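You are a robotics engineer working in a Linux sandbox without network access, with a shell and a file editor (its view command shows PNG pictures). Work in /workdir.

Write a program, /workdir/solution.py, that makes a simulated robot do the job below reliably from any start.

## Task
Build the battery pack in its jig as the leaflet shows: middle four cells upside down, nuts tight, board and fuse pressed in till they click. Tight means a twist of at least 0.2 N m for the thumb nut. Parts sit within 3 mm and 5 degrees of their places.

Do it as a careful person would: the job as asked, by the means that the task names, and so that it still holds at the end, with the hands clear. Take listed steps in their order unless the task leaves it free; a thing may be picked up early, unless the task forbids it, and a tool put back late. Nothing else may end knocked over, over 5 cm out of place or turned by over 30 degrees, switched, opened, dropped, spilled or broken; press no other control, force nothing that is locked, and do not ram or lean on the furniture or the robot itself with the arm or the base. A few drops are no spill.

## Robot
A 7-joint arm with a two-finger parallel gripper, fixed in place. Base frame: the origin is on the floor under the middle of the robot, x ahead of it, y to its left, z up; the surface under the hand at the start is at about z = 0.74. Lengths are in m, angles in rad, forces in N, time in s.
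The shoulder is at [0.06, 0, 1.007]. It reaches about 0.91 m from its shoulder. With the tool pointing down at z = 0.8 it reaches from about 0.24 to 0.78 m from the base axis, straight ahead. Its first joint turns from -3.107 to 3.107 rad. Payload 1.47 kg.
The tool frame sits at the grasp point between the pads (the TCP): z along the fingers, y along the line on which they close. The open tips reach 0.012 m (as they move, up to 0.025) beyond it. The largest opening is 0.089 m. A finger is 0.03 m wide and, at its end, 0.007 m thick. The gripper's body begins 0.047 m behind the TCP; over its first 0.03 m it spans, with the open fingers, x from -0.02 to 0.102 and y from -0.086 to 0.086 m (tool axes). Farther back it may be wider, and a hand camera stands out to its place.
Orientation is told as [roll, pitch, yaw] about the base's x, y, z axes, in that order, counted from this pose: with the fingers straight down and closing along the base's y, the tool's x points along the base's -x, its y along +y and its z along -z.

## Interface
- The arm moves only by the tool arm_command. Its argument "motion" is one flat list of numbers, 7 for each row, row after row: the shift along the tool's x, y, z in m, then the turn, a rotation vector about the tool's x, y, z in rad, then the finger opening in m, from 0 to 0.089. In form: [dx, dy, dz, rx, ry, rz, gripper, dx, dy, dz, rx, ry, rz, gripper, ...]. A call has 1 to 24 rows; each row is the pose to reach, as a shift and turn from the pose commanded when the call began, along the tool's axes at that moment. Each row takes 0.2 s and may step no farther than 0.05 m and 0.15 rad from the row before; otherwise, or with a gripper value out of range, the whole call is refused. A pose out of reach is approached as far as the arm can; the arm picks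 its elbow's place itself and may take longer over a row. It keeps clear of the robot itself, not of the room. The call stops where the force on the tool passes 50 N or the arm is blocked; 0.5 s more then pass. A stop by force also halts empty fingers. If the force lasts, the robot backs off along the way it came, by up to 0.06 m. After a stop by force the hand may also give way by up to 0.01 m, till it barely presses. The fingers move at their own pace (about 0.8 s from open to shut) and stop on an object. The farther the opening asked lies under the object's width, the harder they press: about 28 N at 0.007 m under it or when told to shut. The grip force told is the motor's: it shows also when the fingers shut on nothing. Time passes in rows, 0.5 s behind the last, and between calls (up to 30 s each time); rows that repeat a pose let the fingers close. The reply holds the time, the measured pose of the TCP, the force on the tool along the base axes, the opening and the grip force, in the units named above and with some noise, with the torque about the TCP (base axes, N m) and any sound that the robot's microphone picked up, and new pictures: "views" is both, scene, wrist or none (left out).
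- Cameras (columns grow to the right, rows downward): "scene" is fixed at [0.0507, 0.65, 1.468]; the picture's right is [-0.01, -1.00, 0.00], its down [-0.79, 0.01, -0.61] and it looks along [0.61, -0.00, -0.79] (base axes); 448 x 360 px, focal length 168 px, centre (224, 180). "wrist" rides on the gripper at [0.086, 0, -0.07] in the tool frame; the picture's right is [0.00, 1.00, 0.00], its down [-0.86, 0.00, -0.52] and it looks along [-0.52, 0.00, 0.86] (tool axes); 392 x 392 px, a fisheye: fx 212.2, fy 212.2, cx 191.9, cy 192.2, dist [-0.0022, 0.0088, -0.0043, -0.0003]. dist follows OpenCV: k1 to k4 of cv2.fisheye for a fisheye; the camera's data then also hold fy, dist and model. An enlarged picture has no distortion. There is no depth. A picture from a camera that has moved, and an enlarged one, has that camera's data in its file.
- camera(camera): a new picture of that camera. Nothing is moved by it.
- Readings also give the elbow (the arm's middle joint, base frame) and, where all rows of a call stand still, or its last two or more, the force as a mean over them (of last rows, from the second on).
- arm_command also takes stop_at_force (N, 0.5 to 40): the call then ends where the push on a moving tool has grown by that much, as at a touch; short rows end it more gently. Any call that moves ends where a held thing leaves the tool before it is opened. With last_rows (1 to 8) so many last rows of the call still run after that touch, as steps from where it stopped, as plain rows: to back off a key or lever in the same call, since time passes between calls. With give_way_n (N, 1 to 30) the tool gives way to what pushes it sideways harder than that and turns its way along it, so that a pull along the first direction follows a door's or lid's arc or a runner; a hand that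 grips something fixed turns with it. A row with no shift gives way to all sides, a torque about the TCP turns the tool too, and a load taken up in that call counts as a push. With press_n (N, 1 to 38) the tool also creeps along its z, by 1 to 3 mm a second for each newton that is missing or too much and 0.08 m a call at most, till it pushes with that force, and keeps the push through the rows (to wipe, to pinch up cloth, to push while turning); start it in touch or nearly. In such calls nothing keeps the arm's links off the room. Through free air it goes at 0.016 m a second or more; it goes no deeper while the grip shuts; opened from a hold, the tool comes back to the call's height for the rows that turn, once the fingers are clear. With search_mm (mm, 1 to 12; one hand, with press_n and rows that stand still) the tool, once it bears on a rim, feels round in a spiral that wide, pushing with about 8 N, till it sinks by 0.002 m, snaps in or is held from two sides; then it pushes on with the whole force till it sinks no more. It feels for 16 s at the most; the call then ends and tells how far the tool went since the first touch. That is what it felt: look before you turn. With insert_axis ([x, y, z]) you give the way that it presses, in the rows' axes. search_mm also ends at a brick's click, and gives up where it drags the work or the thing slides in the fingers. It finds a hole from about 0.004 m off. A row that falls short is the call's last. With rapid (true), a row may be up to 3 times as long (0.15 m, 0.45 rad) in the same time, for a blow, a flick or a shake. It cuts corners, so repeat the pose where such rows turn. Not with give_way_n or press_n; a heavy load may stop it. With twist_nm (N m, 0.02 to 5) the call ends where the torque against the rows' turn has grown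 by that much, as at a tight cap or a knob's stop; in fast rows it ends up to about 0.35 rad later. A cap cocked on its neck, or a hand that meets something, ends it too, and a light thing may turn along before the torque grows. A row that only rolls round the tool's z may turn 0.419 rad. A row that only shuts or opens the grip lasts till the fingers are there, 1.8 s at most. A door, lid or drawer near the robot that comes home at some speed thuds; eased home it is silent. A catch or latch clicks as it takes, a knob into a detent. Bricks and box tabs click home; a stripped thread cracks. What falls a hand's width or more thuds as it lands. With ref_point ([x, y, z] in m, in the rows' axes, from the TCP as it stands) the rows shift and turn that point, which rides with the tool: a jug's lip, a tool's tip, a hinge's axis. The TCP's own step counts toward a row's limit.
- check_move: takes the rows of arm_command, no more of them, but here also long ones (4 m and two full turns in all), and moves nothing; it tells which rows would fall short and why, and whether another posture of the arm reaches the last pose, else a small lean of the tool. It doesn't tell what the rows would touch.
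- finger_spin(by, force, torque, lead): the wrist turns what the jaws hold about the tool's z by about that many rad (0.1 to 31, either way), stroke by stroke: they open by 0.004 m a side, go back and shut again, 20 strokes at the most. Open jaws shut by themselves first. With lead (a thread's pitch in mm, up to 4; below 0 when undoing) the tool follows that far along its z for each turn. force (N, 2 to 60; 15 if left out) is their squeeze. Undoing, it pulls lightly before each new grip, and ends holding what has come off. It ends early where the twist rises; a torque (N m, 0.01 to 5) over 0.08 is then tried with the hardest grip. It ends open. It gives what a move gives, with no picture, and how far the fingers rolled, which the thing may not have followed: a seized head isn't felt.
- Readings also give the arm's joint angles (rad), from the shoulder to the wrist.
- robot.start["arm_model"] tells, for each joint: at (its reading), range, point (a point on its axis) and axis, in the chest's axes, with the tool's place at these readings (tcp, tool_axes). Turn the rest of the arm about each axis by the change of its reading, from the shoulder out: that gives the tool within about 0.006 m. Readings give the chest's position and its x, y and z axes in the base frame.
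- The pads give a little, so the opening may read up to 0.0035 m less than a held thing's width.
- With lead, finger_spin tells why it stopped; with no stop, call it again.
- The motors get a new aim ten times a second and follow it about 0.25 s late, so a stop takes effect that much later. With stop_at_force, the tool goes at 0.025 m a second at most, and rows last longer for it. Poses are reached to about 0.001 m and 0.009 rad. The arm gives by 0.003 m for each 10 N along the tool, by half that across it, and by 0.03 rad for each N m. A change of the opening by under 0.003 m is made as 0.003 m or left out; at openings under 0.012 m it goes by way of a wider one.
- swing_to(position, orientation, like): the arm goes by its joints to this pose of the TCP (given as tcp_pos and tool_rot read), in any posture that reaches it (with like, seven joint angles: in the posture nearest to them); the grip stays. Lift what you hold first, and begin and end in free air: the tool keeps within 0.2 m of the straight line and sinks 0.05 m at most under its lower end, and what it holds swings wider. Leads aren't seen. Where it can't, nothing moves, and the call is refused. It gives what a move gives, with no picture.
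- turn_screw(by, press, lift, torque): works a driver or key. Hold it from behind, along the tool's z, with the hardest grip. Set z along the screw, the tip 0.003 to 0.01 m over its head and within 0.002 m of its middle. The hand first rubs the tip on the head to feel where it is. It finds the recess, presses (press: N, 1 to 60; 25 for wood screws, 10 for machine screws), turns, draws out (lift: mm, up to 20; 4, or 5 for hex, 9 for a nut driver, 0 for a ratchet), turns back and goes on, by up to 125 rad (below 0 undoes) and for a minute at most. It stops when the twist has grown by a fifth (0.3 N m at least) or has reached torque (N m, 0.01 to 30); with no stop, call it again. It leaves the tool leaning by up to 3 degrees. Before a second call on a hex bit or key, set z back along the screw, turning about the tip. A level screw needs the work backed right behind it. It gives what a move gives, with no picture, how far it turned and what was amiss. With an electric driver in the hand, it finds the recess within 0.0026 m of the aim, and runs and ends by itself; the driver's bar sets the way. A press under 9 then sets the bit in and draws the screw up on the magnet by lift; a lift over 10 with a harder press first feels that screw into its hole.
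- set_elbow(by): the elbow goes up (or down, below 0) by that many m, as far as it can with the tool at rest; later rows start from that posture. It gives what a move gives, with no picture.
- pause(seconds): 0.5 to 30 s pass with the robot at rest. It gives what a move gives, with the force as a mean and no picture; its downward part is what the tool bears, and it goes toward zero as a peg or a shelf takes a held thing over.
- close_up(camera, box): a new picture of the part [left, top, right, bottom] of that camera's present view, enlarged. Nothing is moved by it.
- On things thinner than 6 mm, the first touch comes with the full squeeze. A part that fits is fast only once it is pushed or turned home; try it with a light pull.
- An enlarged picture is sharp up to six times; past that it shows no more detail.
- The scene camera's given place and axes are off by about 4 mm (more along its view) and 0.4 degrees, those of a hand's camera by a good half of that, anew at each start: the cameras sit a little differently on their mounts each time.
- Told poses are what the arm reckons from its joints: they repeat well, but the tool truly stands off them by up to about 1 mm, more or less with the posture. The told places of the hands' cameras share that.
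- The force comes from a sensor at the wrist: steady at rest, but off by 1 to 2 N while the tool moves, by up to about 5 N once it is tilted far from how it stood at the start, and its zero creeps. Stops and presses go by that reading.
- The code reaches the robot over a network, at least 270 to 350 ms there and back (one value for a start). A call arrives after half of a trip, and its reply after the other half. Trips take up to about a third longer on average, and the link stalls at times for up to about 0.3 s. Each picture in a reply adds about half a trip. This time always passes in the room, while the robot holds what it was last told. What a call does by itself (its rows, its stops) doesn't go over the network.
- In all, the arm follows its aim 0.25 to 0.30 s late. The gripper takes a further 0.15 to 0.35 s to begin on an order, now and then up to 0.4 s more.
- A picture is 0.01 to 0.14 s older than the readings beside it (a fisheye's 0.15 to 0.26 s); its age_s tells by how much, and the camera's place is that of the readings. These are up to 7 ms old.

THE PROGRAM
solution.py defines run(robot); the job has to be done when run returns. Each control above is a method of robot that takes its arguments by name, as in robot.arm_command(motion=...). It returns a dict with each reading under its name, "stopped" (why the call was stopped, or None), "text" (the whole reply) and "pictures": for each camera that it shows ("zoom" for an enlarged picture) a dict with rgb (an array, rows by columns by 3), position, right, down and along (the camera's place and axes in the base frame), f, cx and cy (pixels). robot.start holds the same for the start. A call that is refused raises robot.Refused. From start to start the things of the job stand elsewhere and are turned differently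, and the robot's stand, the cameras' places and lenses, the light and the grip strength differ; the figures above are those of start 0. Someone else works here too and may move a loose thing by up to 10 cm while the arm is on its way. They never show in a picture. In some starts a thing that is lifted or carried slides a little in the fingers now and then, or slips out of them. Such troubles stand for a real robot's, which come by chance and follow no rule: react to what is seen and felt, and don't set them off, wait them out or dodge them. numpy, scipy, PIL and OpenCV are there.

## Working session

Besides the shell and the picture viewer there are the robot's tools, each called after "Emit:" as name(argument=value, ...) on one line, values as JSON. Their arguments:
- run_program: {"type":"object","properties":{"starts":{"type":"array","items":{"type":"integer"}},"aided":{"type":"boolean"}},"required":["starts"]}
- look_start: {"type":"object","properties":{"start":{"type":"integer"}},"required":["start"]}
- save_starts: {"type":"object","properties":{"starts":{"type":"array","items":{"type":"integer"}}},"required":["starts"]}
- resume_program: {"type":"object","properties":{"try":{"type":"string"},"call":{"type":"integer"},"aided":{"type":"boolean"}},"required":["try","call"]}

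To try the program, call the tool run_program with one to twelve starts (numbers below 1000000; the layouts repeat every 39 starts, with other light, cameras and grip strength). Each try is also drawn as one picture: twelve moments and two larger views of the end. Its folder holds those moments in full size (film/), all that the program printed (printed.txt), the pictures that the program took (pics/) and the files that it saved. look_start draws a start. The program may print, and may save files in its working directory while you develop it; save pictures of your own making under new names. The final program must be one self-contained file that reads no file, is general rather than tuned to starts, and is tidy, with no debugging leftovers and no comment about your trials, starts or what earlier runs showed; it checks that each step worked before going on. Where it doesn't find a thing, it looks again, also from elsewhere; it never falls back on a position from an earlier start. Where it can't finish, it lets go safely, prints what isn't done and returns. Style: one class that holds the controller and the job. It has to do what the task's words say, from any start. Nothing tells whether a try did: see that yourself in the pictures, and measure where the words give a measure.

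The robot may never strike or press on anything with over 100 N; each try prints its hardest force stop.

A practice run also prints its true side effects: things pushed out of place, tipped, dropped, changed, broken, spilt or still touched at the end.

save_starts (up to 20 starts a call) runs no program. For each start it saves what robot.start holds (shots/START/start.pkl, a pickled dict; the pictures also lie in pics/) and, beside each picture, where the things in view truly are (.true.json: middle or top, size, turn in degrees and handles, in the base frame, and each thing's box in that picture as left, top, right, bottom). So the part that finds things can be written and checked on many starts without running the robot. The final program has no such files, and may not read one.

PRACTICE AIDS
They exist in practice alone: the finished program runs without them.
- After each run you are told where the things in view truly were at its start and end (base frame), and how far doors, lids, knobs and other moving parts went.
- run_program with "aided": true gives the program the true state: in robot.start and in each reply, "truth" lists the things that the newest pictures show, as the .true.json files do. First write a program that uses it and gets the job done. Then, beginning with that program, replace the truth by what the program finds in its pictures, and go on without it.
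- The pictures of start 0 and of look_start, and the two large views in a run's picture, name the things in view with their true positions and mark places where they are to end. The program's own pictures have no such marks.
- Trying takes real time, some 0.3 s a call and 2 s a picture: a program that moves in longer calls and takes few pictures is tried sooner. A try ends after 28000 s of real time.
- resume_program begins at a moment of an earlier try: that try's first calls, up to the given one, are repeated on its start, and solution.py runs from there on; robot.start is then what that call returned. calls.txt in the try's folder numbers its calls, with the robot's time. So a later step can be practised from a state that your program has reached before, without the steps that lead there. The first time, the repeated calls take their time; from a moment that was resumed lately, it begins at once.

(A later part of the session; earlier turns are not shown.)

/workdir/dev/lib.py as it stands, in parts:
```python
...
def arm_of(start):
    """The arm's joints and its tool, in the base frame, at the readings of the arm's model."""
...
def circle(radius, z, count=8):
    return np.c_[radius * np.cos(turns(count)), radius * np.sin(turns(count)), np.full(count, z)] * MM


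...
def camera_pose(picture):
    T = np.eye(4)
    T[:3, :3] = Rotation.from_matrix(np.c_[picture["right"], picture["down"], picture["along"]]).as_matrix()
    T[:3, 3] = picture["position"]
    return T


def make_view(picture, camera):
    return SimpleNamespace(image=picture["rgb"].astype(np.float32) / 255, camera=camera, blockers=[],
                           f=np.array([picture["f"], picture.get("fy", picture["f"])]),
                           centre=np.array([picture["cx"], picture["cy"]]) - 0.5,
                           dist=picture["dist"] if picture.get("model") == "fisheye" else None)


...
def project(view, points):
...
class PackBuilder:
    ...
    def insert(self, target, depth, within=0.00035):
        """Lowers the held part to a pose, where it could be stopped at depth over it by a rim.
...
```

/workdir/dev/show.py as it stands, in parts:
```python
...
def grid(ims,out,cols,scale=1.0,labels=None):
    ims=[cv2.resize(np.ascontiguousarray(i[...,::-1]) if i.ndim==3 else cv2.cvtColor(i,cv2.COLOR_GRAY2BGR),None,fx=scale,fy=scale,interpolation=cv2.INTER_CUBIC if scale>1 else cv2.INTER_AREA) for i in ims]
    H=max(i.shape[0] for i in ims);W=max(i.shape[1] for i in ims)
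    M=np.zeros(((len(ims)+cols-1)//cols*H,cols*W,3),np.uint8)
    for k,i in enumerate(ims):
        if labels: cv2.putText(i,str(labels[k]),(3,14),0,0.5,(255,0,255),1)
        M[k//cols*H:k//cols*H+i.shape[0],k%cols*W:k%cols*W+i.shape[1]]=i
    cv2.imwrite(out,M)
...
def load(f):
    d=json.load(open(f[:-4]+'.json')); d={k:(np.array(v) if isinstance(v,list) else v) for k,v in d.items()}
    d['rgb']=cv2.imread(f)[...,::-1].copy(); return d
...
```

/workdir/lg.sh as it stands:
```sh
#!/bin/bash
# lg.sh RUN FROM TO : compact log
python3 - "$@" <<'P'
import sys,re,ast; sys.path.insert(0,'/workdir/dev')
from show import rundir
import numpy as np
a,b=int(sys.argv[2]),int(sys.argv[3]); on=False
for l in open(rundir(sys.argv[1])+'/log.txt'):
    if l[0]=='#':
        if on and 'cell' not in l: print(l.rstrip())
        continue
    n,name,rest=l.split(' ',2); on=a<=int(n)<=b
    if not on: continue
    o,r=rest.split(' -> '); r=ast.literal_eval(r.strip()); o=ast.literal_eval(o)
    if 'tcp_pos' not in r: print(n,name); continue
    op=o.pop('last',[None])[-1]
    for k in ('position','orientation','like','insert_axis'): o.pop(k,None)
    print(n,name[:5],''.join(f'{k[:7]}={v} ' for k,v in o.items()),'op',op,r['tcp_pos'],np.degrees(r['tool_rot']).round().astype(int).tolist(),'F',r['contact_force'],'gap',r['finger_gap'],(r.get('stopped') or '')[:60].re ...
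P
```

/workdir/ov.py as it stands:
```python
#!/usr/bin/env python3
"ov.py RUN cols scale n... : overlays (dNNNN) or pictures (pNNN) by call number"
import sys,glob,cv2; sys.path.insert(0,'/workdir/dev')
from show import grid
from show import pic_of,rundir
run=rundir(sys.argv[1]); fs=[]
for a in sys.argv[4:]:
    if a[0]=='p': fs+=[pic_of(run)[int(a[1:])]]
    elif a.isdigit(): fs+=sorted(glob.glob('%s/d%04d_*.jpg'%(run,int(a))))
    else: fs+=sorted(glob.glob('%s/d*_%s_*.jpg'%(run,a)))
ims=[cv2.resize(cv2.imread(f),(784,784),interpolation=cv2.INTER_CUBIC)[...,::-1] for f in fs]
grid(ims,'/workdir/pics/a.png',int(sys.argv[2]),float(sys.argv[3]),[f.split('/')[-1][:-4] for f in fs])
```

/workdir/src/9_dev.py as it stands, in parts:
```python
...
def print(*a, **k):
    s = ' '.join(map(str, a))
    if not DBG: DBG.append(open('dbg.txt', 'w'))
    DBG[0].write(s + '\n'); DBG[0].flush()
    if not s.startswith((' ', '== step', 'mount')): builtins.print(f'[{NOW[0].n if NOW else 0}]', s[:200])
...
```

```bash
cd /workdir && for s in 2 3 6 7 8 10 12 13; do echo "--- $s"; grep -E "REFUSED" runs/018_start$s/dbg.txt | awk '{print $2}' | tr '\n' ' '; echo; done; ./lg.sh 18.8 236 262 | cut -c1-160; grep -E "^24[0-9] swing" runs/018_start8/log.txt | cut -c1-200
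```

```text
--- 2
168 349 784 785 786 787 788 789 790 791 
--- 3
122 180 207 255 583 
--- 6
169 249 
--- 7
161 235 
--- 8
241 242 243 244 
--- 10
14 15 16 17 
--- 12
161 256 
--- 13
169 244 
236 close_up
237 arm_c rows=1  op 0.013 [0.1152, 0.48, 0.7997] [0, 60, -30] F [-0.2, -0.9, -1.1] gap 0.0207  
238 arm_c stop_at=3 rows=17  op 0.013 [0.1147, 0.4801, 0.768] [0, 60, -30] F [-0.3, -1.0, 0.1] gap 0.0207 STOP 17: changed by as much  
239 arm_c rows=1  op 0.031 [0.1147, 0.4801, 0.768] [0, 60, -30] F [-0.2, -1.0, -0.3] gap 0.0308  
240 arm_c rows=2  op 0.031 [0.1145, 0.4799, 0.7877] [0, 60, -30] F [0.0, -1.2, -0.4] gap 0.0308  
241 arm_c rows=4  op 0.05 [0.114, 0.48, 0.9004] [0, 60, -30] F [-0.1, -1.3, -0.4] gap 0.0495  
242 swing  op None [0.0802, 0.5008, 0.9212] [-16, -37, -98] F [-0.1, -0.3, 1.4] gap 0.0495  
243 swing  op None [0.0625, 0.5106, 0.9416] [43, -2, -158] F [0.4, 0.1, 1.3] gap 0.0495  
244 swing  op None [0.0535, 0.5152, 0.9615] [40, 34, -173] F [0.7, 0.4, 0.8] gap 0.0495  
245 arm_c rows=1  op 0.089 [0.0537, 0.5151, 0.9614] [40, 34, -173] F [0.6, 0.3, 1.2] gap 0.0889  
246 camera
247 swing  op None [0.049, 0.5178, 0.8942] [0, 50, 150] F [0.3, 0.4, 0.4] gap 0.0889  
248 arm_c rows=3  op 0.089 [0.0494, 0.5171, 0.83] [0, 50, 150] F [0.2, 0.4, 0.1] gap 0.0889  
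249 camera
250 close_up
251 arm_c rows=5  op 0.034 [0.0469, 0.5155, 0.8007] [0, 50, 150] F [0.4, 0.4, 0.6] gap 0.0343  
252 arm_c stop_at=6 rows=11  op 0.034 [0.0478, 0.5159, 0.7708] [0, 50, 150] F [0.3, 0.5, 0.3] gap 0.0343  
253 arm_c rows=1  op 0.013 [0.0476, 0.5159, 0.7711] [0, 50, 150] F [0.3, 0.5, 0.6] gap 0.0207  
254 arm_c rows=4  op 0.013 [0.0475, 0.5158, 0.7955] [0, 50, 150] F [0.4, 0.5, -0.5] gap 0.0207  
255 arm_c rows=4  op 0.013 [0.0479, 0.5161, 0.9064] [0, 50, 150] F [0.6, 0.2, -0.6] gap 0.0207  
256 swing  op None [0.3952, 0.3438, 0.9456] [0, -40, 90] F [0.3, 0.0, -2.2] gap 0.0207  
257 arm_c rows=2  op 0.013 [0.3948, 0.3433, 0.9019] [0, -40, 90] F [0.3, -0.2, -2.1] gap 0.0207  
258 close_up
259 arm_c rows=1  op 0.013 [0.396, 0.3471, 0.9049] [-1, -38, 90] F [0.5, -0.2, -2.1] gap 0.0207  
260 close_up
261 arm_c stop_at=5 rows=23  op 0.013 [0.3952, 0.3473, 0.8362] [-1, -38, 90] F [0.3, -0.5, -2.0] gap 0.0207  
262 arm_c rows=1  op 0.027 [0.3952, 0.3473, 0.8362] [-1, -38, 90] F [0.3, -0.1, -1.3] gap 0.0269  
242 swing_to {'position': [0.08, 0.5, 0.921], 'orientation': [-0.284, -0.64, -1.713], 'like': [1.372, 0.704, 0.029, 1.208, 0.26, 1.865, 0.061]} -> {'t': 475.5, 'tcp_pos': [0.0802, 0.5008, 0.9212], 'to
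243 swing_to {'position': [0.062, 0.51, 0.941], 'orientation': [0.747, -0.041, -2.757], 'like': [1.674, 0.909, -0.025, 0.81, -0.186, 2.144, 1.209]} -> {'t': 478.3, 'tcp_pos': [0.0625, 0.5106, 0.9416],
244 swing_to {'position': [0.053, 0.515, 0.961], 'orientation': [0.695, 0.591, -3.013], 'like': [1.819, 0.923, -0.052, 0.802, -0.43, 2.175, 1.757]} -> {'t': 480.5, 'tcp_pos': [0.0535, 0.5152, 0.9615],
247 swing_to {'position': [0.049, 0.518, 0.894], 'orientation': [0.0, 0.873, 2.618], 'like': [1.901, 0.742, -0.06, 1.311, -0.536, 1.756, 2.452]} -> {'t': 485.9, 'tcp_pos': [0.049, 0.5178, 0.8942], 'to
```

```bash
cd /workdir && grep -n "step 21" -A60 runs/018_start6/dbg.txt | cut -c1-250;  ./lg.sh 18.6 805 836 | cut -c1-160
```

```text
72:== step 21 fuse call 574 t 1401.2 cpu 59
73-   tumbled 585 [[-0.803, -0.596, -0.006, 0.455], [-0.596, 0.802, 0.049, 0.098], [-0.025, 0.042, -0.999, 0.746]] 0.0002750623373789412
74-  [598] hold tumbled fuse share 0.00 change [-0.  0. -0.] [0. 0. 0.] at [0.4806 0.0806 0.8091]
75-   tumbled 617 [[-0.803, -0.596, -0.006, 0.485], [-0.596, 0.802, 0.049, 0.084], [-0.025, 0.042, -0.999, 0.747]] 0.00029045349836247323
76-  [630] hold tumbled fuse share 0.00 change [ 0.  0. -0.] [-0.  0. -0.] at [0.421  0.18   0.8094]
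77-   tumbled 649 [[-0.803, -0.596, -0.006, 0.424], [-0.596, 0.802, 0.049, 0.182], [-0.025, 0.042, -0.999, 0.747]] 0.00025882965269640183
78-  [662] hold tumbled fuse share 0.00 change [0. 0. 0.] [0. 0. 0.] at [0.4204 0.1802 0.8091]
79-   tumbled 681 [[0.994, -0.092, -0.05, 0.425], [0.092, 0.996, -0.001, 0.181], [0.05, -0.003, 0.999, 0.746]] 0.0002636584097584782
80-  [694] hold tumbled fuse share 0.00 change [ 0.  0. -0.] [-0.  0.  0.] at [0.4207 0.1797 0.8092]
81-   tumbled 713 [[0.994, -0.092, -0.05, 0.427], [0.092, 0.996, -0.001, 0.181], [0.05, -0.003, 0.999, 0.747]] 0.0002489297572862692
82-  [726] hold tumbled fuse share 0.00 change [-0.  0.  0.] [-0. -0.  0.] at [0.4207 0.1792 0.8092]
83-fuse: no fuse is to be seen
84-   tumbled 785 [[-0.993, 0.12, -0.014, 0.425], [-0.12, -0.991, 0.053, 0.181], [-0.007, 0.054, 0.999, 0.746]] 0.000338301810627819
85-  [798] hold tumbled fuse share 0.00 change [ 0.  0. -0.] [-0.  0. -0.] at [0.2808 0.32   0.8092]
86-   tumbled 817 [[0.994, -0.092, -0.05, 0.284], [0.092, 0.996, -0.001, 0.321], [0.05, -0.003, 0.999, 0.746]] 0.0002759389843812426
87-fuse: a pose is out of reach
88-  [827] hold tumbled fuse share 0.00 change [ 0. -0.  0.] [-0.  0.  0.] at [0.2804 0.3198 0.8849]
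89-fuse: a pose is out of reach
90-  [828] hold tumbled fuse share 0.00 change [-0.  0.  0.] [-0.  0.  0.] at [0.2804 0.32   0.8849]
91-fuse: a pose is out of reach
92-  [829] hold tumbled fuse share 0.00 change [-0.  0. -0.] [0. 0. 0.] at [0.2804 0.32   0.8849]
93-fuse: a pose is out of reach
94-  [830] hold tumbled fuse share 0.00 change [ 0. -0. -0.] [ 0.  0. -0.] at [0.2804 0.32   0.8849]
95-== end call 835 t 1859.4 cpu 84
96-   cells 0
805 camera
# new tumbled fuse 1.00 [0.283 0.322 0.749] -0
# new tumbled fuse 1.00 [0.286 0.314 0.749] 30
806 arm_c rows=3  op 0.089 [0.2586, 0.3176, 0.9121] [34, 0, -83] F [0.4, -0.9, -0.1] gap 0.0889  
807 swing  op None [0.2842, 0.3112, 0.8909] [0, 15, -83] F [0.6, -0.5, -0.1] gap 0.0889  
808 arm_c rows=2  op 0.089 [0.2844, 0.3116, 0.8414] [0, 15, -83] F [0.5, -0.7, -0.4] gap 0.0889  
809 close_up
810 arm_c rows=2  op 0.089 [0.2841, 0.3112, 0.8908] [0, 15, -83] F [0.5, -0.4, -0.1] gap 0.0889  
811 swing  op None [0.2842, 0.3098, 0.8868] [0, 0, 97] F [0.7, -0.5, -0.1] gap 0.0889  
812 arm_c rows=2  op 0.089 [0.2837, 0.3099, 0.8411] [0, 0, 97] F [0.6, -0.5, -0.1] gap 0.0889  
813 close_up
814 arm_c rows=2  op 0.089 [0.2836, 0.3094, 0.8869] [0, 0, 97] F [0.5, -0.7, -0.4] gap 0.0889  
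815 swing  op None [0.2697, 0.3214, 0.8871] [0, 0, 7] F [0.6, -0.6, -0.2] gap 0.0889  
816 arm_c rows=2  op 0.089 [0.2695, 0.3217, 0.841] [0, 0, 7] F [0.5, -0.4, -0.1] gap 0.0889  
817 close_up
818 arm_c rows=2  op 0.089 [0.2694, 0.3211, 0.8872] [0, 0, 7] F [0.4, -0.5, -0.2] gap 0.0889  
819 swing  op None [0.2847, 0.3212, 0.8871] [0, 0, 95] F [0.7, -0.6, -0.1] gap 0.0889  
820 arm_c rows=3  op 0.089 [0.284, 0.3207, 0.8266] [0, 0, 95] F [0.6, -0.6, -0.2] gap 0.0889  
821 arm_c rows=5  op 0.018 [0.2836, 0.3207, 0.7964] [0, 0, 95] F [0.4, -0.8, 0.0] gap 0.0185  
822 arm_c stop_at=6 rows=11  op 0.018 [0.2844, 0.3208, 0.7664] [0, 0, 95] F [0.8, -0.7, -0.5] gap 0.0185  
823 arm_c rows=1  op 0.0 [0.2843, 0.3208, 0.7667] [0, 0, 95] F [0.7, -0.5, -0.1] gap 0.0044  
824 arm_c rows=4  op 0.0 [0.2845, 0.3208, 0.792] [0, 0, 95] F [0.6, -0.6, -0.3] gap 0.0044  
825 arm_c rows=4  op 0.0 [0.2846, 0.3211, 0.9019] [0, 0, 95] F [0.8, -0.5, 0.1] gap 0.0044  
826 arm_c rows=1  op 0.0 [0.2842, 0.3205, 0.911] [0, 0, 95] F [0.4, -0.8, -0.1] gap 0.0044  
827 close_up
828 close_up
829 close_up
830 close_up
831 arm_c stop_at=3 rows=24  op 0.0 [0.2844, 0.3209, 0.8385] [0, 0, 95] F [0.8, -0.5, -0.1] gap 0.0044  
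832 arm_c stop_at=3 rows=21  op 0.0 [0.2843, 0.3211, 0.7758] [0, 0, 95] F [0.7, -0.7, -0.1] gap 0.0044  
833 arm_c rows=1  op 0.015 [0.2842, 0.3211, 0.7758] [0, 0, 95] F [0.7, -0.6, -0.2] gap 0.0148  
834 arm_c rows=3  op 0.015 [0.284, 0.321, 0.7965] [0, 0, 95] F [0.8, -0.8, -0.3] gap 0.0148  
835 arm_c rows=4  op 0.015 [0.2842, 0.3208, 0.9007] [0, 0, 95] F [0.8, -0.8, -0.2] gap 0.0148  
```

```bash
cd /workdir && ./lg.sh 18.6 574 640 | cut -c1-160; ls runs/018_start6 | tail -22; ./ov.py 18.6 2 0.7 598 630 798 827
```

```text
574 close_up
575 swing  op None [0.4471, 0.1085, 0.9004] [0, 15, 135] F [0.6, -0.8, -0.3] gap 0.0499  
576 arm_c rows=2  op 0.089 [0.4465, 0.107, 0.8413] [0, 15, 135] F [0.7, -0.8, -0.3] gap 0.0889  
577 close_up
578 arm_c rows=2  op 0.089 [0.4463, 0.107, 0.8907] [0, 15, 135] F [0.6, -0.8, -0.5] gap 0.0889  
579 swing  op None [0.4463, 0.1088, 0.8867] [0, 0, -45] F [0.6, -0.4, -0.5] gap 0.0889  
580 arm_c rows=2  op 0.089 [0.446, 0.1082, 0.8412] [0, 0, -45] F [0.6, -0.5, -0.2] gap 0.0889  
581 close_up
582 arm_c rows=2  op 0.089 [0.4457, 0.1083, 0.8866] [0, 0, -45] F [0.6, -0.6, -0.5] gap 0.0889  
583 swing  op None [0.4645, 0.1082, 0.887] [0, 0, -135] F [0.5, -0.5, -0.2] gap 0.0889  
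584 arm_c rows=2  op 0.089 [0.4638, 0.1082, 0.8405] [0, 0, -135] F [0.7, -0.5, -0.4] gap 0.0889  
585 close_up
586 arm_c rows=2  op 0.089 [0.4642, 0.1087, 0.8875] [0, 0, -135] F [0.6, -0.7, -0.5] gap 0.0889  
587 swing  op None [0.4549, 0.098, 0.8875] [0, 0, -53] F [0.7, -0.4, -0.3] gap 0.0889  
588 arm_c rows=3  op 0.089 [0.4556, 0.0979, 0.8268] [0, 0, -53] F [0.4, -0.7, -0.3] gap 0.0889  
589 arm_c rows=5  op 0.018 [0.4558, 0.098, 0.7974] [0, 0, -53] F [0.9, -0.5, -0.1] gap 0.0177  
590 arm_c stop_at=6 rows=11  op 0.018 [0.4552, 0.0982, 0.7673] [0, 0, -53] F [0.6, -0.5, -0.1] gap 0.0177  
591 arm_c rows=1  op 0.0 [0.4552, 0.0981, 0.7673] [0, 0, -53] F [0.6, -0.4, -0.2] gap 0.0044  
592 arm_c rows=4  op 0.0 [0.4547, 0.0979, 0.7917] [0, 0, -53] F [0.5, -0.4, -0.3] gap 0.0044  
593 arm_c rows=4  op 0.0 [0.4546, 0.0983, 0.9019] [0, 0, -53] F [0.5, -0.9, -0.5] gap 0.0044  
594 arm_c rows=1  op 0.0 [0.4553, 0.0978, 0.9128] [0, 0, -53] F [0.5, -0.4, -0.2] gap 0.0044  
595 swing  op None [0.4705, 0.0726, 0.9047] [34, 0, -53] F [0.3, -0.6, -0.3] gap 0.0044  
596 arm_c rows=3  op 0.0 [0.4708, 0.0734, 0.833] [34, 0, -54] F [0.4, -0.5, -0.1] gap 0.0044  
597 camera
598 close_up
599 arm_c rows=1  op 0.0 [0.4711, 0.0728, 0.8027] [34, 0, -54] F [1.0, -0.7, -0.3] gap 0.0044  
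600 arm_c stop_at=3 rows=17  op 0.0 [0.4712, 0.0727, 0.7704] [34, 0, -54] F [0.4, -0.6, 0.1] gap 0.0044  
601 arm_c rows=1  op 0.015 [0.4711, 0.0726, 0.7704] [34, 0, -54] F [0.4, -0.7, 0.1] gap 0.0148  
602 arm_c rows=2  op 0.015 [0.463, 0.0676, 0.7832] [34, 0, -54] F [0.4, -0.5, -0.1] gap 0.0148  
603 arm_c rows=1  op 0.05 [0.4632, 0.0675, 0.7831] [34, 0, -54] F [0.4, -0.5, -0.2] gap 0.0499  
604 arm_c rows=2  op 0.05 [0.463, 0.067, 0.8429] [34, 0, -54] F [0.3, -0.5, 0.0] gap 0.0499  
605 camera
# new tumbled fuse 1.00 [0.482 0.085 0.749] -1
# new tumbled fuse 1.00 [0.488 0.079 0.749] 60
606 arm_c rows=3  op 0.089 [0.4628, 0.067, 0.9116] [34, 0, -54] F [0.4, -0.7, 0.3] gap 0.0889  
607 swing  op None [0.489, 0.0756, 0.8905] [0, 15, -53] F [0.3, -0.2, -0.4] gap 0.0889  
608 arm_c rows=2  op 0.089 [0.4893, 0.0752, 0.841] [0, 15, -53] F [0.4, -0.7, -0.3] gap 0.0889  
609 close_up
610 arm_c rows=2  op 0.089 [0.4894, 0.0756, 0.8904] [0, 15, -53] F [0.6, -0.1, -0.6] gap 0.0889  
611 swing  op None [0.4896, 0.0744, 0.8872] [0, 0, 127] F [0.6, -0.5, -0.3] gap 0.0889  
612 arm_c rows=2  op 0.089 [0.4902, 0.0736, 0.8411] [0, 0, 127] F [0.2, -0.7, -0.4] gap 0.0889  
613 close_up
614 arm_c rows=2  op 0.089 [0.4888, 0.0736, 0.8867] [0, 0, 127] F [0.5, -0.7, -0.2] gap 0.0889  
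615 swing  op None [0.4719, 0.0769, 0.8875] [0, 0, 36] F [0.7, -0.5, -0.4] gap 0.0889  
616 arm_c rows=2  op 0.089 [0.4719, 0.0771, 0.8411] [0, 0, 36] F [0.6, -0.2, -0.2] gap 0.0889  
617 close_up
618 arm_c rows=2  op 0.089 [0.4716, 0.0768, 0.8869] [0, 0, 36] F [0.2, -0.8, -0.2] gap 0.0889  
619 swing  op None [0.4859, 0.0831, 0.8874] [0, 0, -54] F [0.6, -0.6, -0.3] gap 0.0889  
620 arm_c rows=2  op 0.089 [0.4857, 0.0838, 0.8273] [0, 0, -54] F [0.6, -0.5, -0.2] gap 0.0889  
621 arm_c rows=5  op 0.018 [0.4853, 0.0836, 0.7977] [0, 0, -54] F [0.7, -0.5, -0.2] gap 0.0179  
622 arm_c stop_at=6 rows=11  op 0.018 [0.4855, 0.0837, 0.7676] [0, 0, -54] F [0.6, -0.5, -0.1] gap 0.0179  
623 arm_c rows=1  op 0.0 [0.4854, 0.0837, 0.7674] [0, 0, -54] F [0.6, -0.5, 0.1] gap 0.0044  
624 arm_c rows=4  op 0.0 [0.4851, 0.0836, 0.7931] [0, 0, -54] F [0.6, -0.7, -0.3] gap 0.0044  
625 arm_c rows=4  op 0.0 [0.4845, 0.0839, 0.9012] [0, 0, -54] F [0.5, -0.4, -0.6] gap 0.0044  
626 arm_c rows=1  op 0.0 [0.4852, 0.0836, 0.9128] [0, 0, -54] F [0.6, -0.5, -0.2] gap 0.0044  
627 swing  op None [0.4109, 0.1725, 0.9049] [34, 0, -53] F [0.3, -0.7, -0.1] gap 0.0044  
628 arm_c rows=3  op 0.0 [0.4114, 0.1725, 0.8328] [34, 0, -53] F [0.4, -0.9, -0.2] gap 0.0044  
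629 camera
630 close_up
631 arm_c rows=2  op 0.0 [0.4111, 0.1723, 0.8025] [34, 0, -53] F [0.8, -1.0, -0.4] gap 0.0044  
632 arm_c stop_at=3 rows=17  op 0.0 [0.4111, 0.1731, 0.7697] [34, 0, -53] F [0.3, -0.7, -0.1] gap 0.0044  
633 arm_c rows=1  op 0.015 [0.4112, 0.1729, 0.7698] [34, 0, -53] F [0.4, -0.5, 0.0] gap 0.0148  
634 arm_c rows=2  op 0.015 [0.4038, 0.1675, 0.7836] [34, 0, -53] F [0.2, -0.7, -0.1] gap 0.0148  
635 arm_c rows=1  op 0.05 [0.4039, 0.1675, 0.7834] [34, 0, -53] F [0.3, -0.7, 0.0] gap 0.0499  
636 arm_c rows=2  op 0.05 [0.4033, 0.1678, 0.8436] [34, 0, -53] F [0.5, -0.6, -0.1] gap 0.0499  
637 camera
# new tumbled fuse 1.00 [0.422 0.182 0.749] -0
638 arm_c rows=3  op 0.089 [0.4033, 0.1674, 0.9125] [34, 0, -53] F [0.2, -0.8, -0.4] gap 0.0889  
639 swing  op None [0.4294, 0.1733, 0.8907] [0, 15, -54] F [0.6, -0.4, -0.2] gap 0.0889  
640 arm_c rows=2  op 0.089 [0.429, 0.1734, 0.8418] [0, 15, -54] F [0.9, -0.3, 0.2] gap 0.0889  
state01.bin
state02.bin
state03.bin
state04.bin
state05.bin
state06.bin
state07.bin
state08.bin
state09.bin
state10.bin
state11.bin
state12.bin
state13.bin
state14.bin
state15.bin
state16.bin
state17.bin
state18.bin
state19.bin
state20.bin
state21.bin
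truth.pkl
```

View /workdir/pics/a.png

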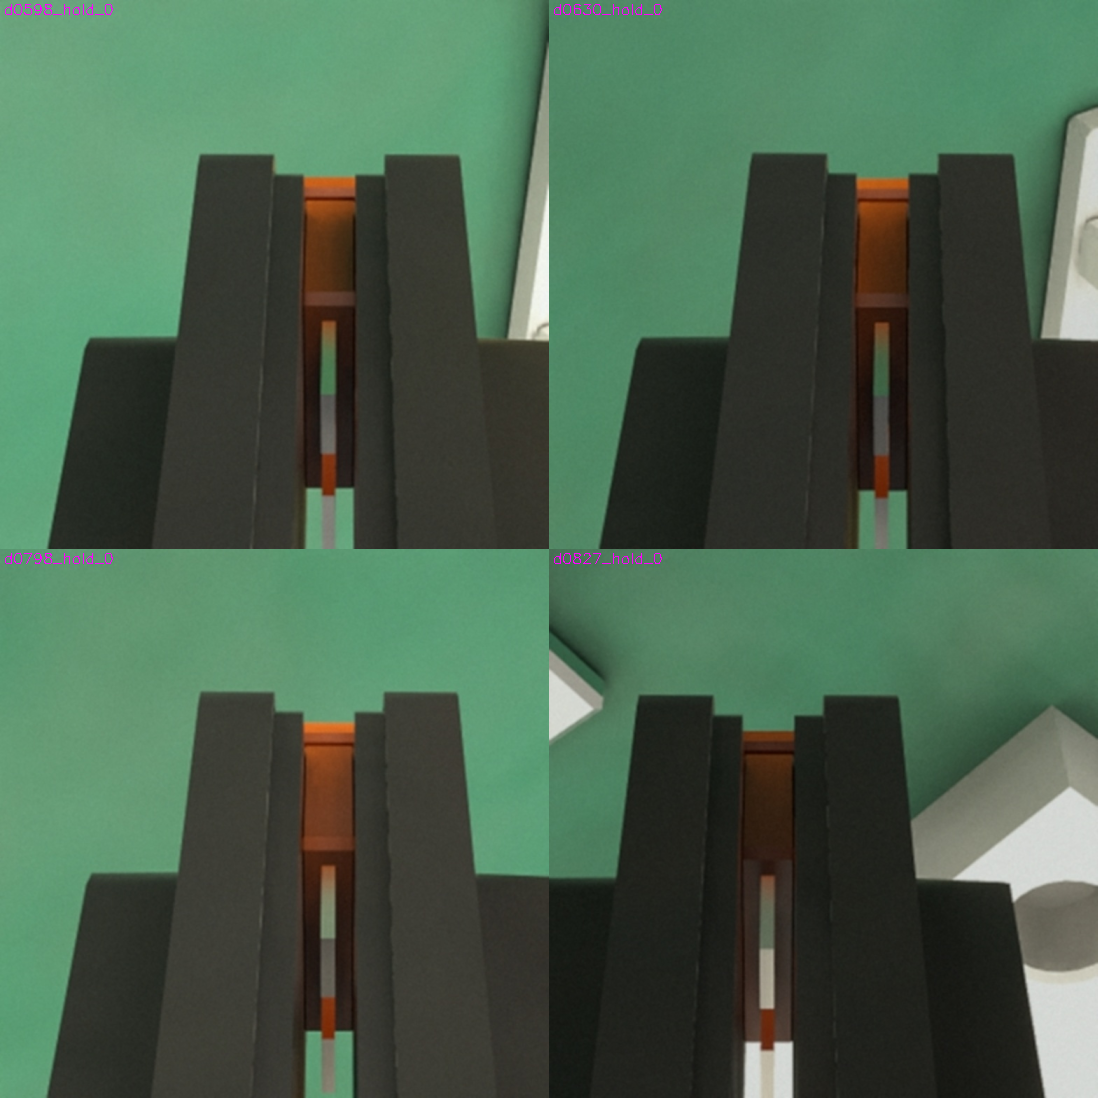

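```bash
cd /workdir && ls shots/1 shots/1/pics runs/018_start1/*.png 2>&1; python3 - <<'E'
import pickle,sys,cv2
sys.path.insert(0,'dev')
from show import grid
ims=[]
for s in (1,8):
    st=pickle.load(open(f'shots/{s}/start.pkl','rb'))
    ims+=[st['pictures']['scene']['rgb'],st['pictures']['wrist']['rgb']]
    print(st['tcp_pos'],st['pictures']['scene']['position'])
grid(ims,'pics/a.png',2,1.7)
E
```

```text
runs/018_start1/film.png

shots/1:
pics
start.pkl

shots/1/pics:
000_scene.json
000_scene.png
000_scene.true.json
000_wrist.json
000_wrist.png
000_wrist.true.json
[0.3452, 0.2721, 0.9966] [ 0.2202 -0.4989  1.3089]
[0.3895, 0.3655, 1.0679] [0.3997 0.6493 1.3079]
```

View /workdir/pics/a.png

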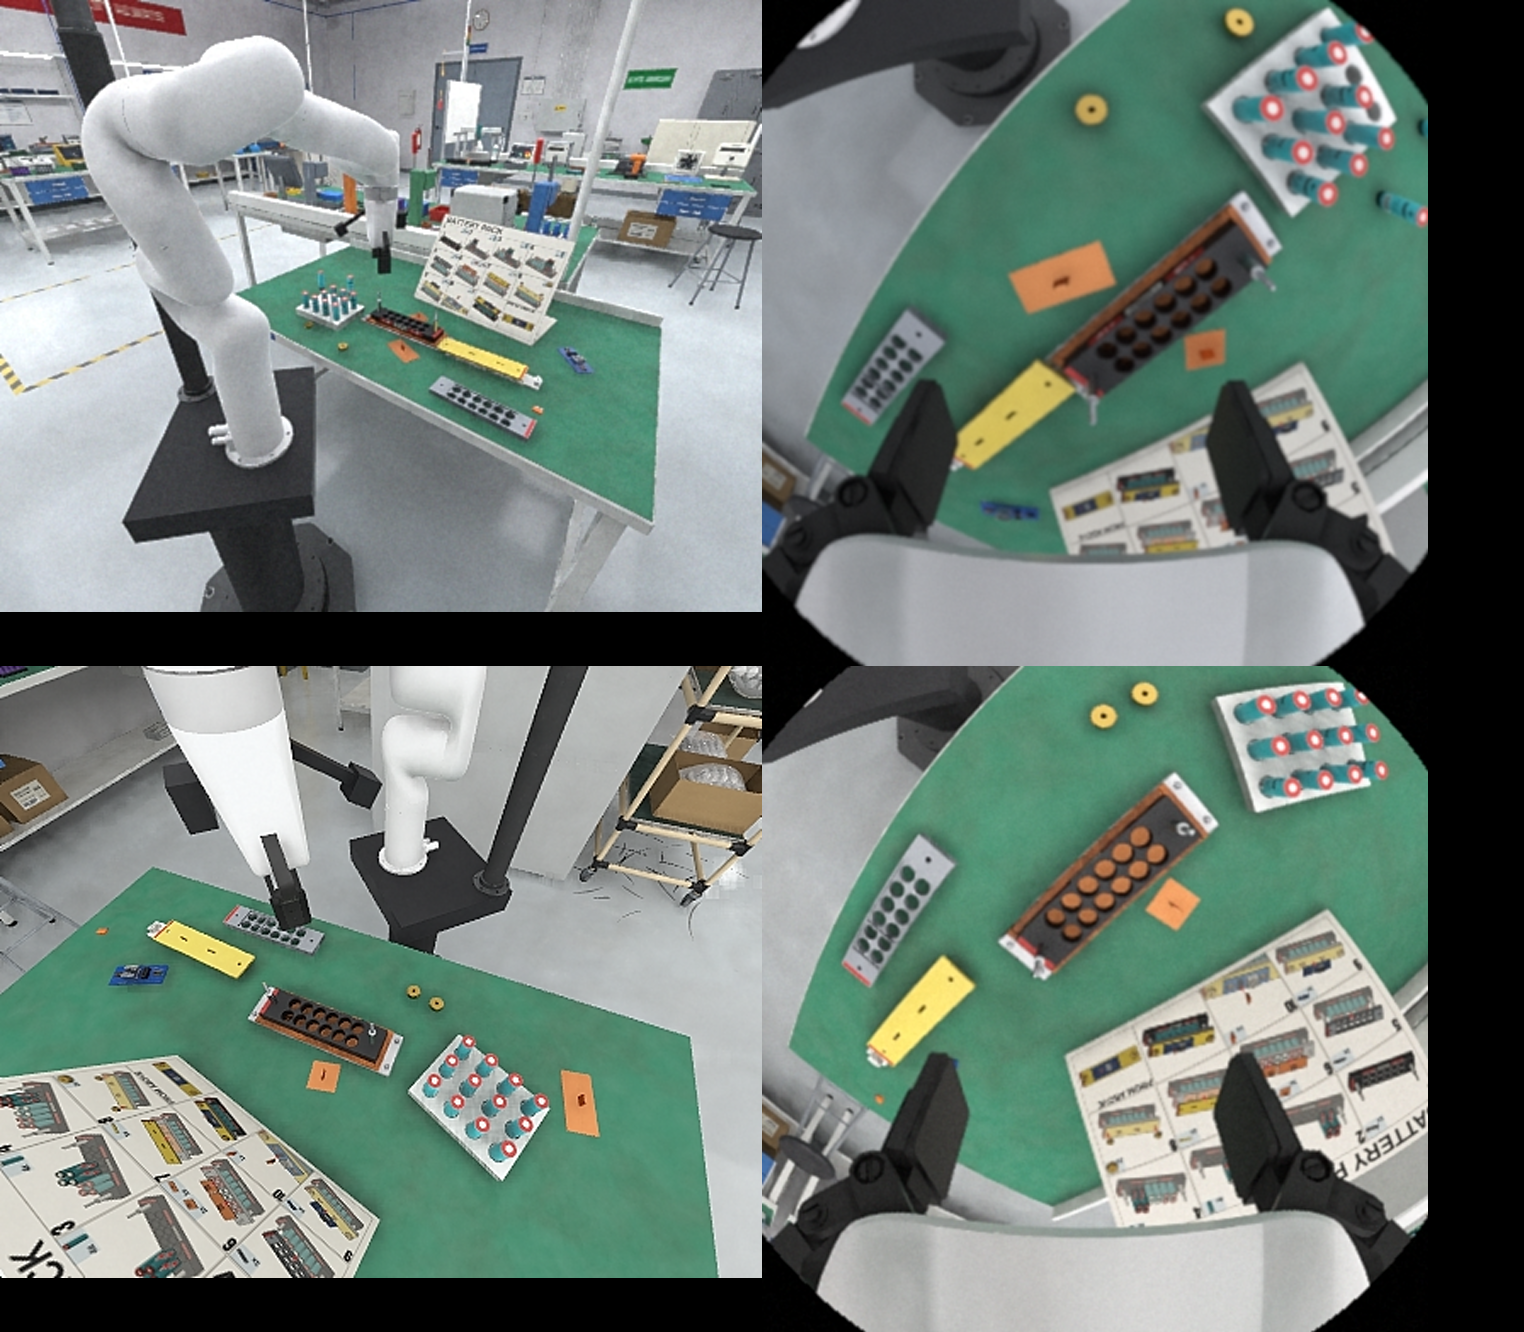

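```bash
cd /workdir && python3 - <<'E'
import pickle,sys,cv2,numpy as np
sys.path.insert(0,'dev')
from show import grid
import lib
from lib import *
ims=[]
for s in range(20):
    st=pickle.load(open(f'shots/{s}/start.pkl','rb'))
    p=st['pictures']['scene']; im=p['rgb'].copy(); v=make_view(p,camera_pose(p))
    for z in np.arange(0.75,1.6,0.05):
        P=np.array([-0.09,0.27,z])
        if (inv(v.camera)@np.r_[P,1])[2]>0.05:
            u=project(v,P[None])[0]; cv2.circle(im,(int(u[0]),int(u[1])),2,(255,0,255),-1)
    ims.append(cv2.resize(im,(400,320))); print(s,np.round(st['chest position'],3),np.round(arm_of(st).points[0],3),np.round(st['joint angles'],2), p['rgb'].shape)
grid(ims,'pics/a.png',5,1.0,list(range(20)))
E
```

```text
0 [-0.    -0.     1.007] [ 0.06  -0.     1.007] [ 1.36 -0.32 -0.01  2.27 -0.    1.2  -1.78] (360, 448, 3)
1 [-0.    -0.     1.007] [ 0.06  -0.     1.007] [ 0.74 -0.27  0.02  2.24  0.    1.18 -2.38] (360, 448, 3)
2 [0.    0.    1.007] [0.06  0.    1.007] [ 1.7  -0.07  0.02  1.75  0.    1.46 -1.43] (360, 448, 3)
3 [ 0.    -0.     1.007] [0.06  0.    1.007] [ 1.71 -0.14  0.01  2.04  0.    1.24 -1.42] (360, 448, 3)
4 [ 0.    -0.     1.007] [0.06  0.    1.007] [ 1.14 -0.12  0.03  2.01  0.    1.24 -1.97] (360, 448, 3)
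5 [ 0.    -0.     1.007] [0.06  0.    1.007] [ 1.12 -0.48  0.02  2.34  0.01  1.28 -2.01] (360, 448, 3)
6 [-0.    -0.     1.007] [ 0.06  -0.     1.007] [ 1.31 -0.04  0.    1.72  0.    1.46 -1.83] (360, 448, 3)
7 [0.    0.    1.007] [0.06  0.    1.007] [ 1.2  -0.62 -0.55  2.11 -0.31  1.58 -2.41] (360, 448, 3)
8 [-0.     0.     1.007] [0.06  0.    1.007] [ 0.83  0.04  0.    1.7   0.    1.4  -2.31] (360, 448, 3)
9 [0.    0.    1.007] [0.06  0.    1.007] [ 1.53  0.01  0.01  1.94  0.    1.19 -1.6 ] (360, 448, 3)
10 [0.    0.    1.007] [0.06  0.    1.007] [ 0.5   0.01  0.06  1.87 -0.    1.26 -2.58] (360, 448, 3)
11 [-0.    -0.     1.007] [0.06  0.    1.007] [ 1.59 -0.67 -1.11  2.13 -0.6   1.39 -2.44] (360, 448, 3)
12 [ 0.    -0.     1.007] [0.06  0.    1.007] [ 1.64 -0.26  0.01  2.09  0.    1.3  -1.49] (360, 448, 3)
13 [-0.     0.     1.007] [0.06  0.    1.007] [ 1.21 -0.62 -0.59  2.1  -0.33  1.57 -2.43] (360, 448, 3)
14 [ 0.    -0.     1.007] [ 0.06  -0.     1.007] [ 0.96 -0.25 -0.35  2.03 -0.09  1.34 -2.51] (360, 448, 3)
15 [ 0.    -0.     1.007] [ 0.06  -0.     1.007] [ 1.48 -0.48 -0.98  2.17 -0.41  1.27 -2.47] (360, 448, 3)
16 [-0.     0.     1.007] [0.06  0.    1.007] [ 1.81  0.14  0.01  1.59 -0.    1.41 -1.32] (360, 448, 3)
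17 [-0.     0.     1.007] [0.06  0.    1.007] [ 1.83 -0.09  0.02  2.02  0.    1.21 -1.3 ] (360, 448, 3)
18 [ 0.    -0.     1.007] [ 0.06  -0.     1.007] [ 1.9   0.16  0.01  1.72 -0.    1.26 -1.23] (360, 448, 3)
19 [-0.     0.     1.007] [0.06  0.    1.007] [ 1.46  1.07 -2.1   2.03  0.88  1.76  2.37] (360, 448, 3)Traceback (most recent call last):
  File "<stdin>", line 15, in <module>
TypeError: grid() takes 3 positional arguments but 5 were given
```

View /workdir/pics/a.png

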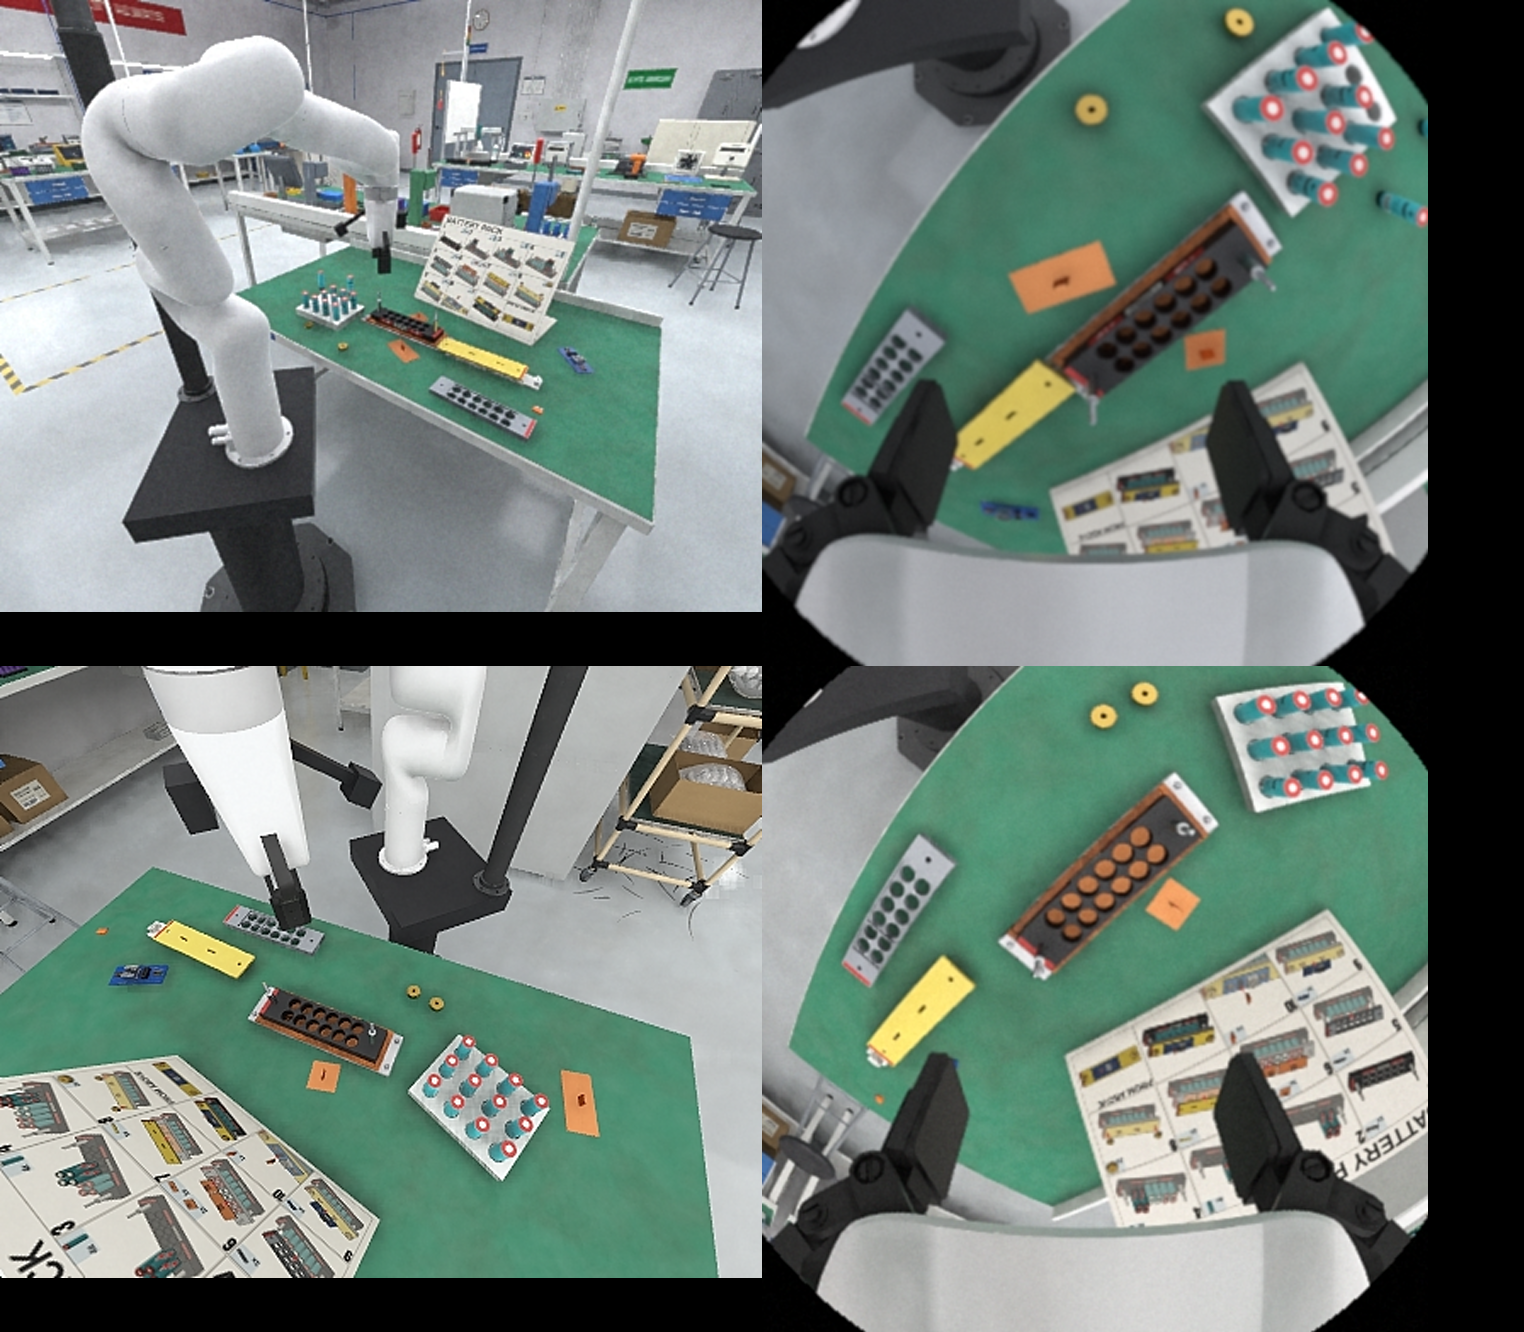

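```bash
cd /workdir && python3 - <<'E'
import pickle,sys,cv2,numpy as np
sys.path.insert(0,'dev')
from lib import *
from show import grid
ims=[]
for s in range(20):
    st=pickle.load(open(f'shots/{s}/start.pkl','rb'))
    p=st['pictures']['scene']; im=p['rgb'].copy(); v=make_view(p,camera_pose(p))
    for z in np.arange(0.75,1.6,0.05):
        P=np.array([-0.12,0.22,z])
        if (inv(v.camera)@np.r_[P,1])[2]>0.05:
            u=project(v,P[None])[0]; cv2.circle(im,(int(u[0]),int(u[1])),2,(255,0,255),-1)
    ims.append(cv2.resize(im,(340,272)))
grid(ims,'pics/a.png',5,1.0,list(range(20)))
E
grep -h " swing_to " runs/01[68]_*/log.txt | python3 -c "
import sys,re,ast
J=[ast.literal_eval(re.search(r\"'joint angles': (\[.*?\])\",l).group(1))[0] for l in sys.stdin]
import numpy as np; print(np.sort(J)[:5],np.sort(J)[-25:])"; grep -E "^(1[3-8]) swing" runs/018_start10/log.txt | cut -c1-170;  grep -E "^(78[3-9]|79[0-2]) swing" runs/018_start2/log.txt | cut -c1-170
```

```text
[-1.103 -0.995 -0.951 -0.949 -0.941] [1.778 1.778 1.787 1.791 1.801 1.808 1.81  1.812 1.831 1.852 1.857 1.866
 1.894 1.895 1.899 1.899 1.899 1.906 1.915 1.915 1.916 1.948 1.969 1.988
 2.058]
13 swing_to {'position': [0.414, -0.261, 1.05], 'orientation': [0.0, 0.454, 2.506], 'like': [-0.635, -0.461, 0.0, 2.41, -0.0, 0.739, 0.0]} -> {'t': 28.8, 'tcp_pos': [0.41
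15 swing_to {'position': [0.366, 0.288, 1.071], 'orientation': [-0.003, 0.454, -2.381], 'like': [0.754, -0.544, -0.0, 2.412, 0.007, 0.82, -0.011]} -> {'t': 32.9, 'tcp_pos
16 swing_to {'position': [0.101, 0.418, 1.09], 'orientation': [0.0, 0.453, -1.684], 'like': [1.479, -0.547, 0.001, 2.356, -0.012, 0.88, 0.026]} -> {'t': 35.3, 'tcp_pos': 
17 swing_to {'position': [-0.045, 0.407, 1.111], 'orientation': [0.002, 0.454, -1.332], 'like': [1.828, -0.546, 0.0, 2.297, -0.012, 0.937, 0.025]} -> {'t': 37.2, 'tcp_pos
783 swing_to {'position': [0.019, 0.559, 0.98], 'orientation': [0.0, 0.349, -1.498], 'like': [1.643, 0.062, -0.0, 2.05, 0.0, 0.68, -0.0]} -> {'t': 1660.0, 'tcp_pos': [0.0
785 swing_to {'position': [-0.067, 0.504, 1.0], 'orientation': [-0.0, 0.347, -1.324], 'like': [1.817, -0.086, -0.0, 2.159, 0.001, 0.722, -0.001]} -> {'t': 1663.0, 'tcp_po
786 swing_to {'position': [-0.112, 0.491, 1.021], 'orientation': [-0.006, 0.352, -1.239], 'like': [1.907, -0.106, 0.0, 2.122, 0.007, 0.774, -0.001]} -> {'t': 1664.6, 'tcp
787 swing_to {'position': [-0.134, 0.483, 1.042], 'orientation': [-0.004, 0.35, -1.193], 'like': [1.951, -0.119, 0.0, 2.074, 0.005, 0.836, -0.001]} -> {'t': 1666.2, 'tcp_
789 swing_to {'position': [-0.132, 0.382, 1.062], 'orientation': [0.004, 0.174, -1.085], 'like': [2.036, -0.315, -0.0, 2.136, -0.001, 1.146, -0.02]} -> {'t': 1670.0, 'tcp
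790 swing_to {'position': [-0.149, 0.364, 1.082], 'orientation': [0.002, 0.087, -1.032], 'like': [2.093, -0.271, -0.0, 2.015, -0.001, 1.311, -0.016]} -> {'t': 1671.7, 'tc
791 swing_to {'position': [-0.161, 0.357, 1.102], 'orientation': [0.006, 0.045, -1.006], 'like': [2.129, -0.23, -0.0, 1.905, -0.005, 1.422, -0.006]} -> {'t': 1673.3, 'tcp
```

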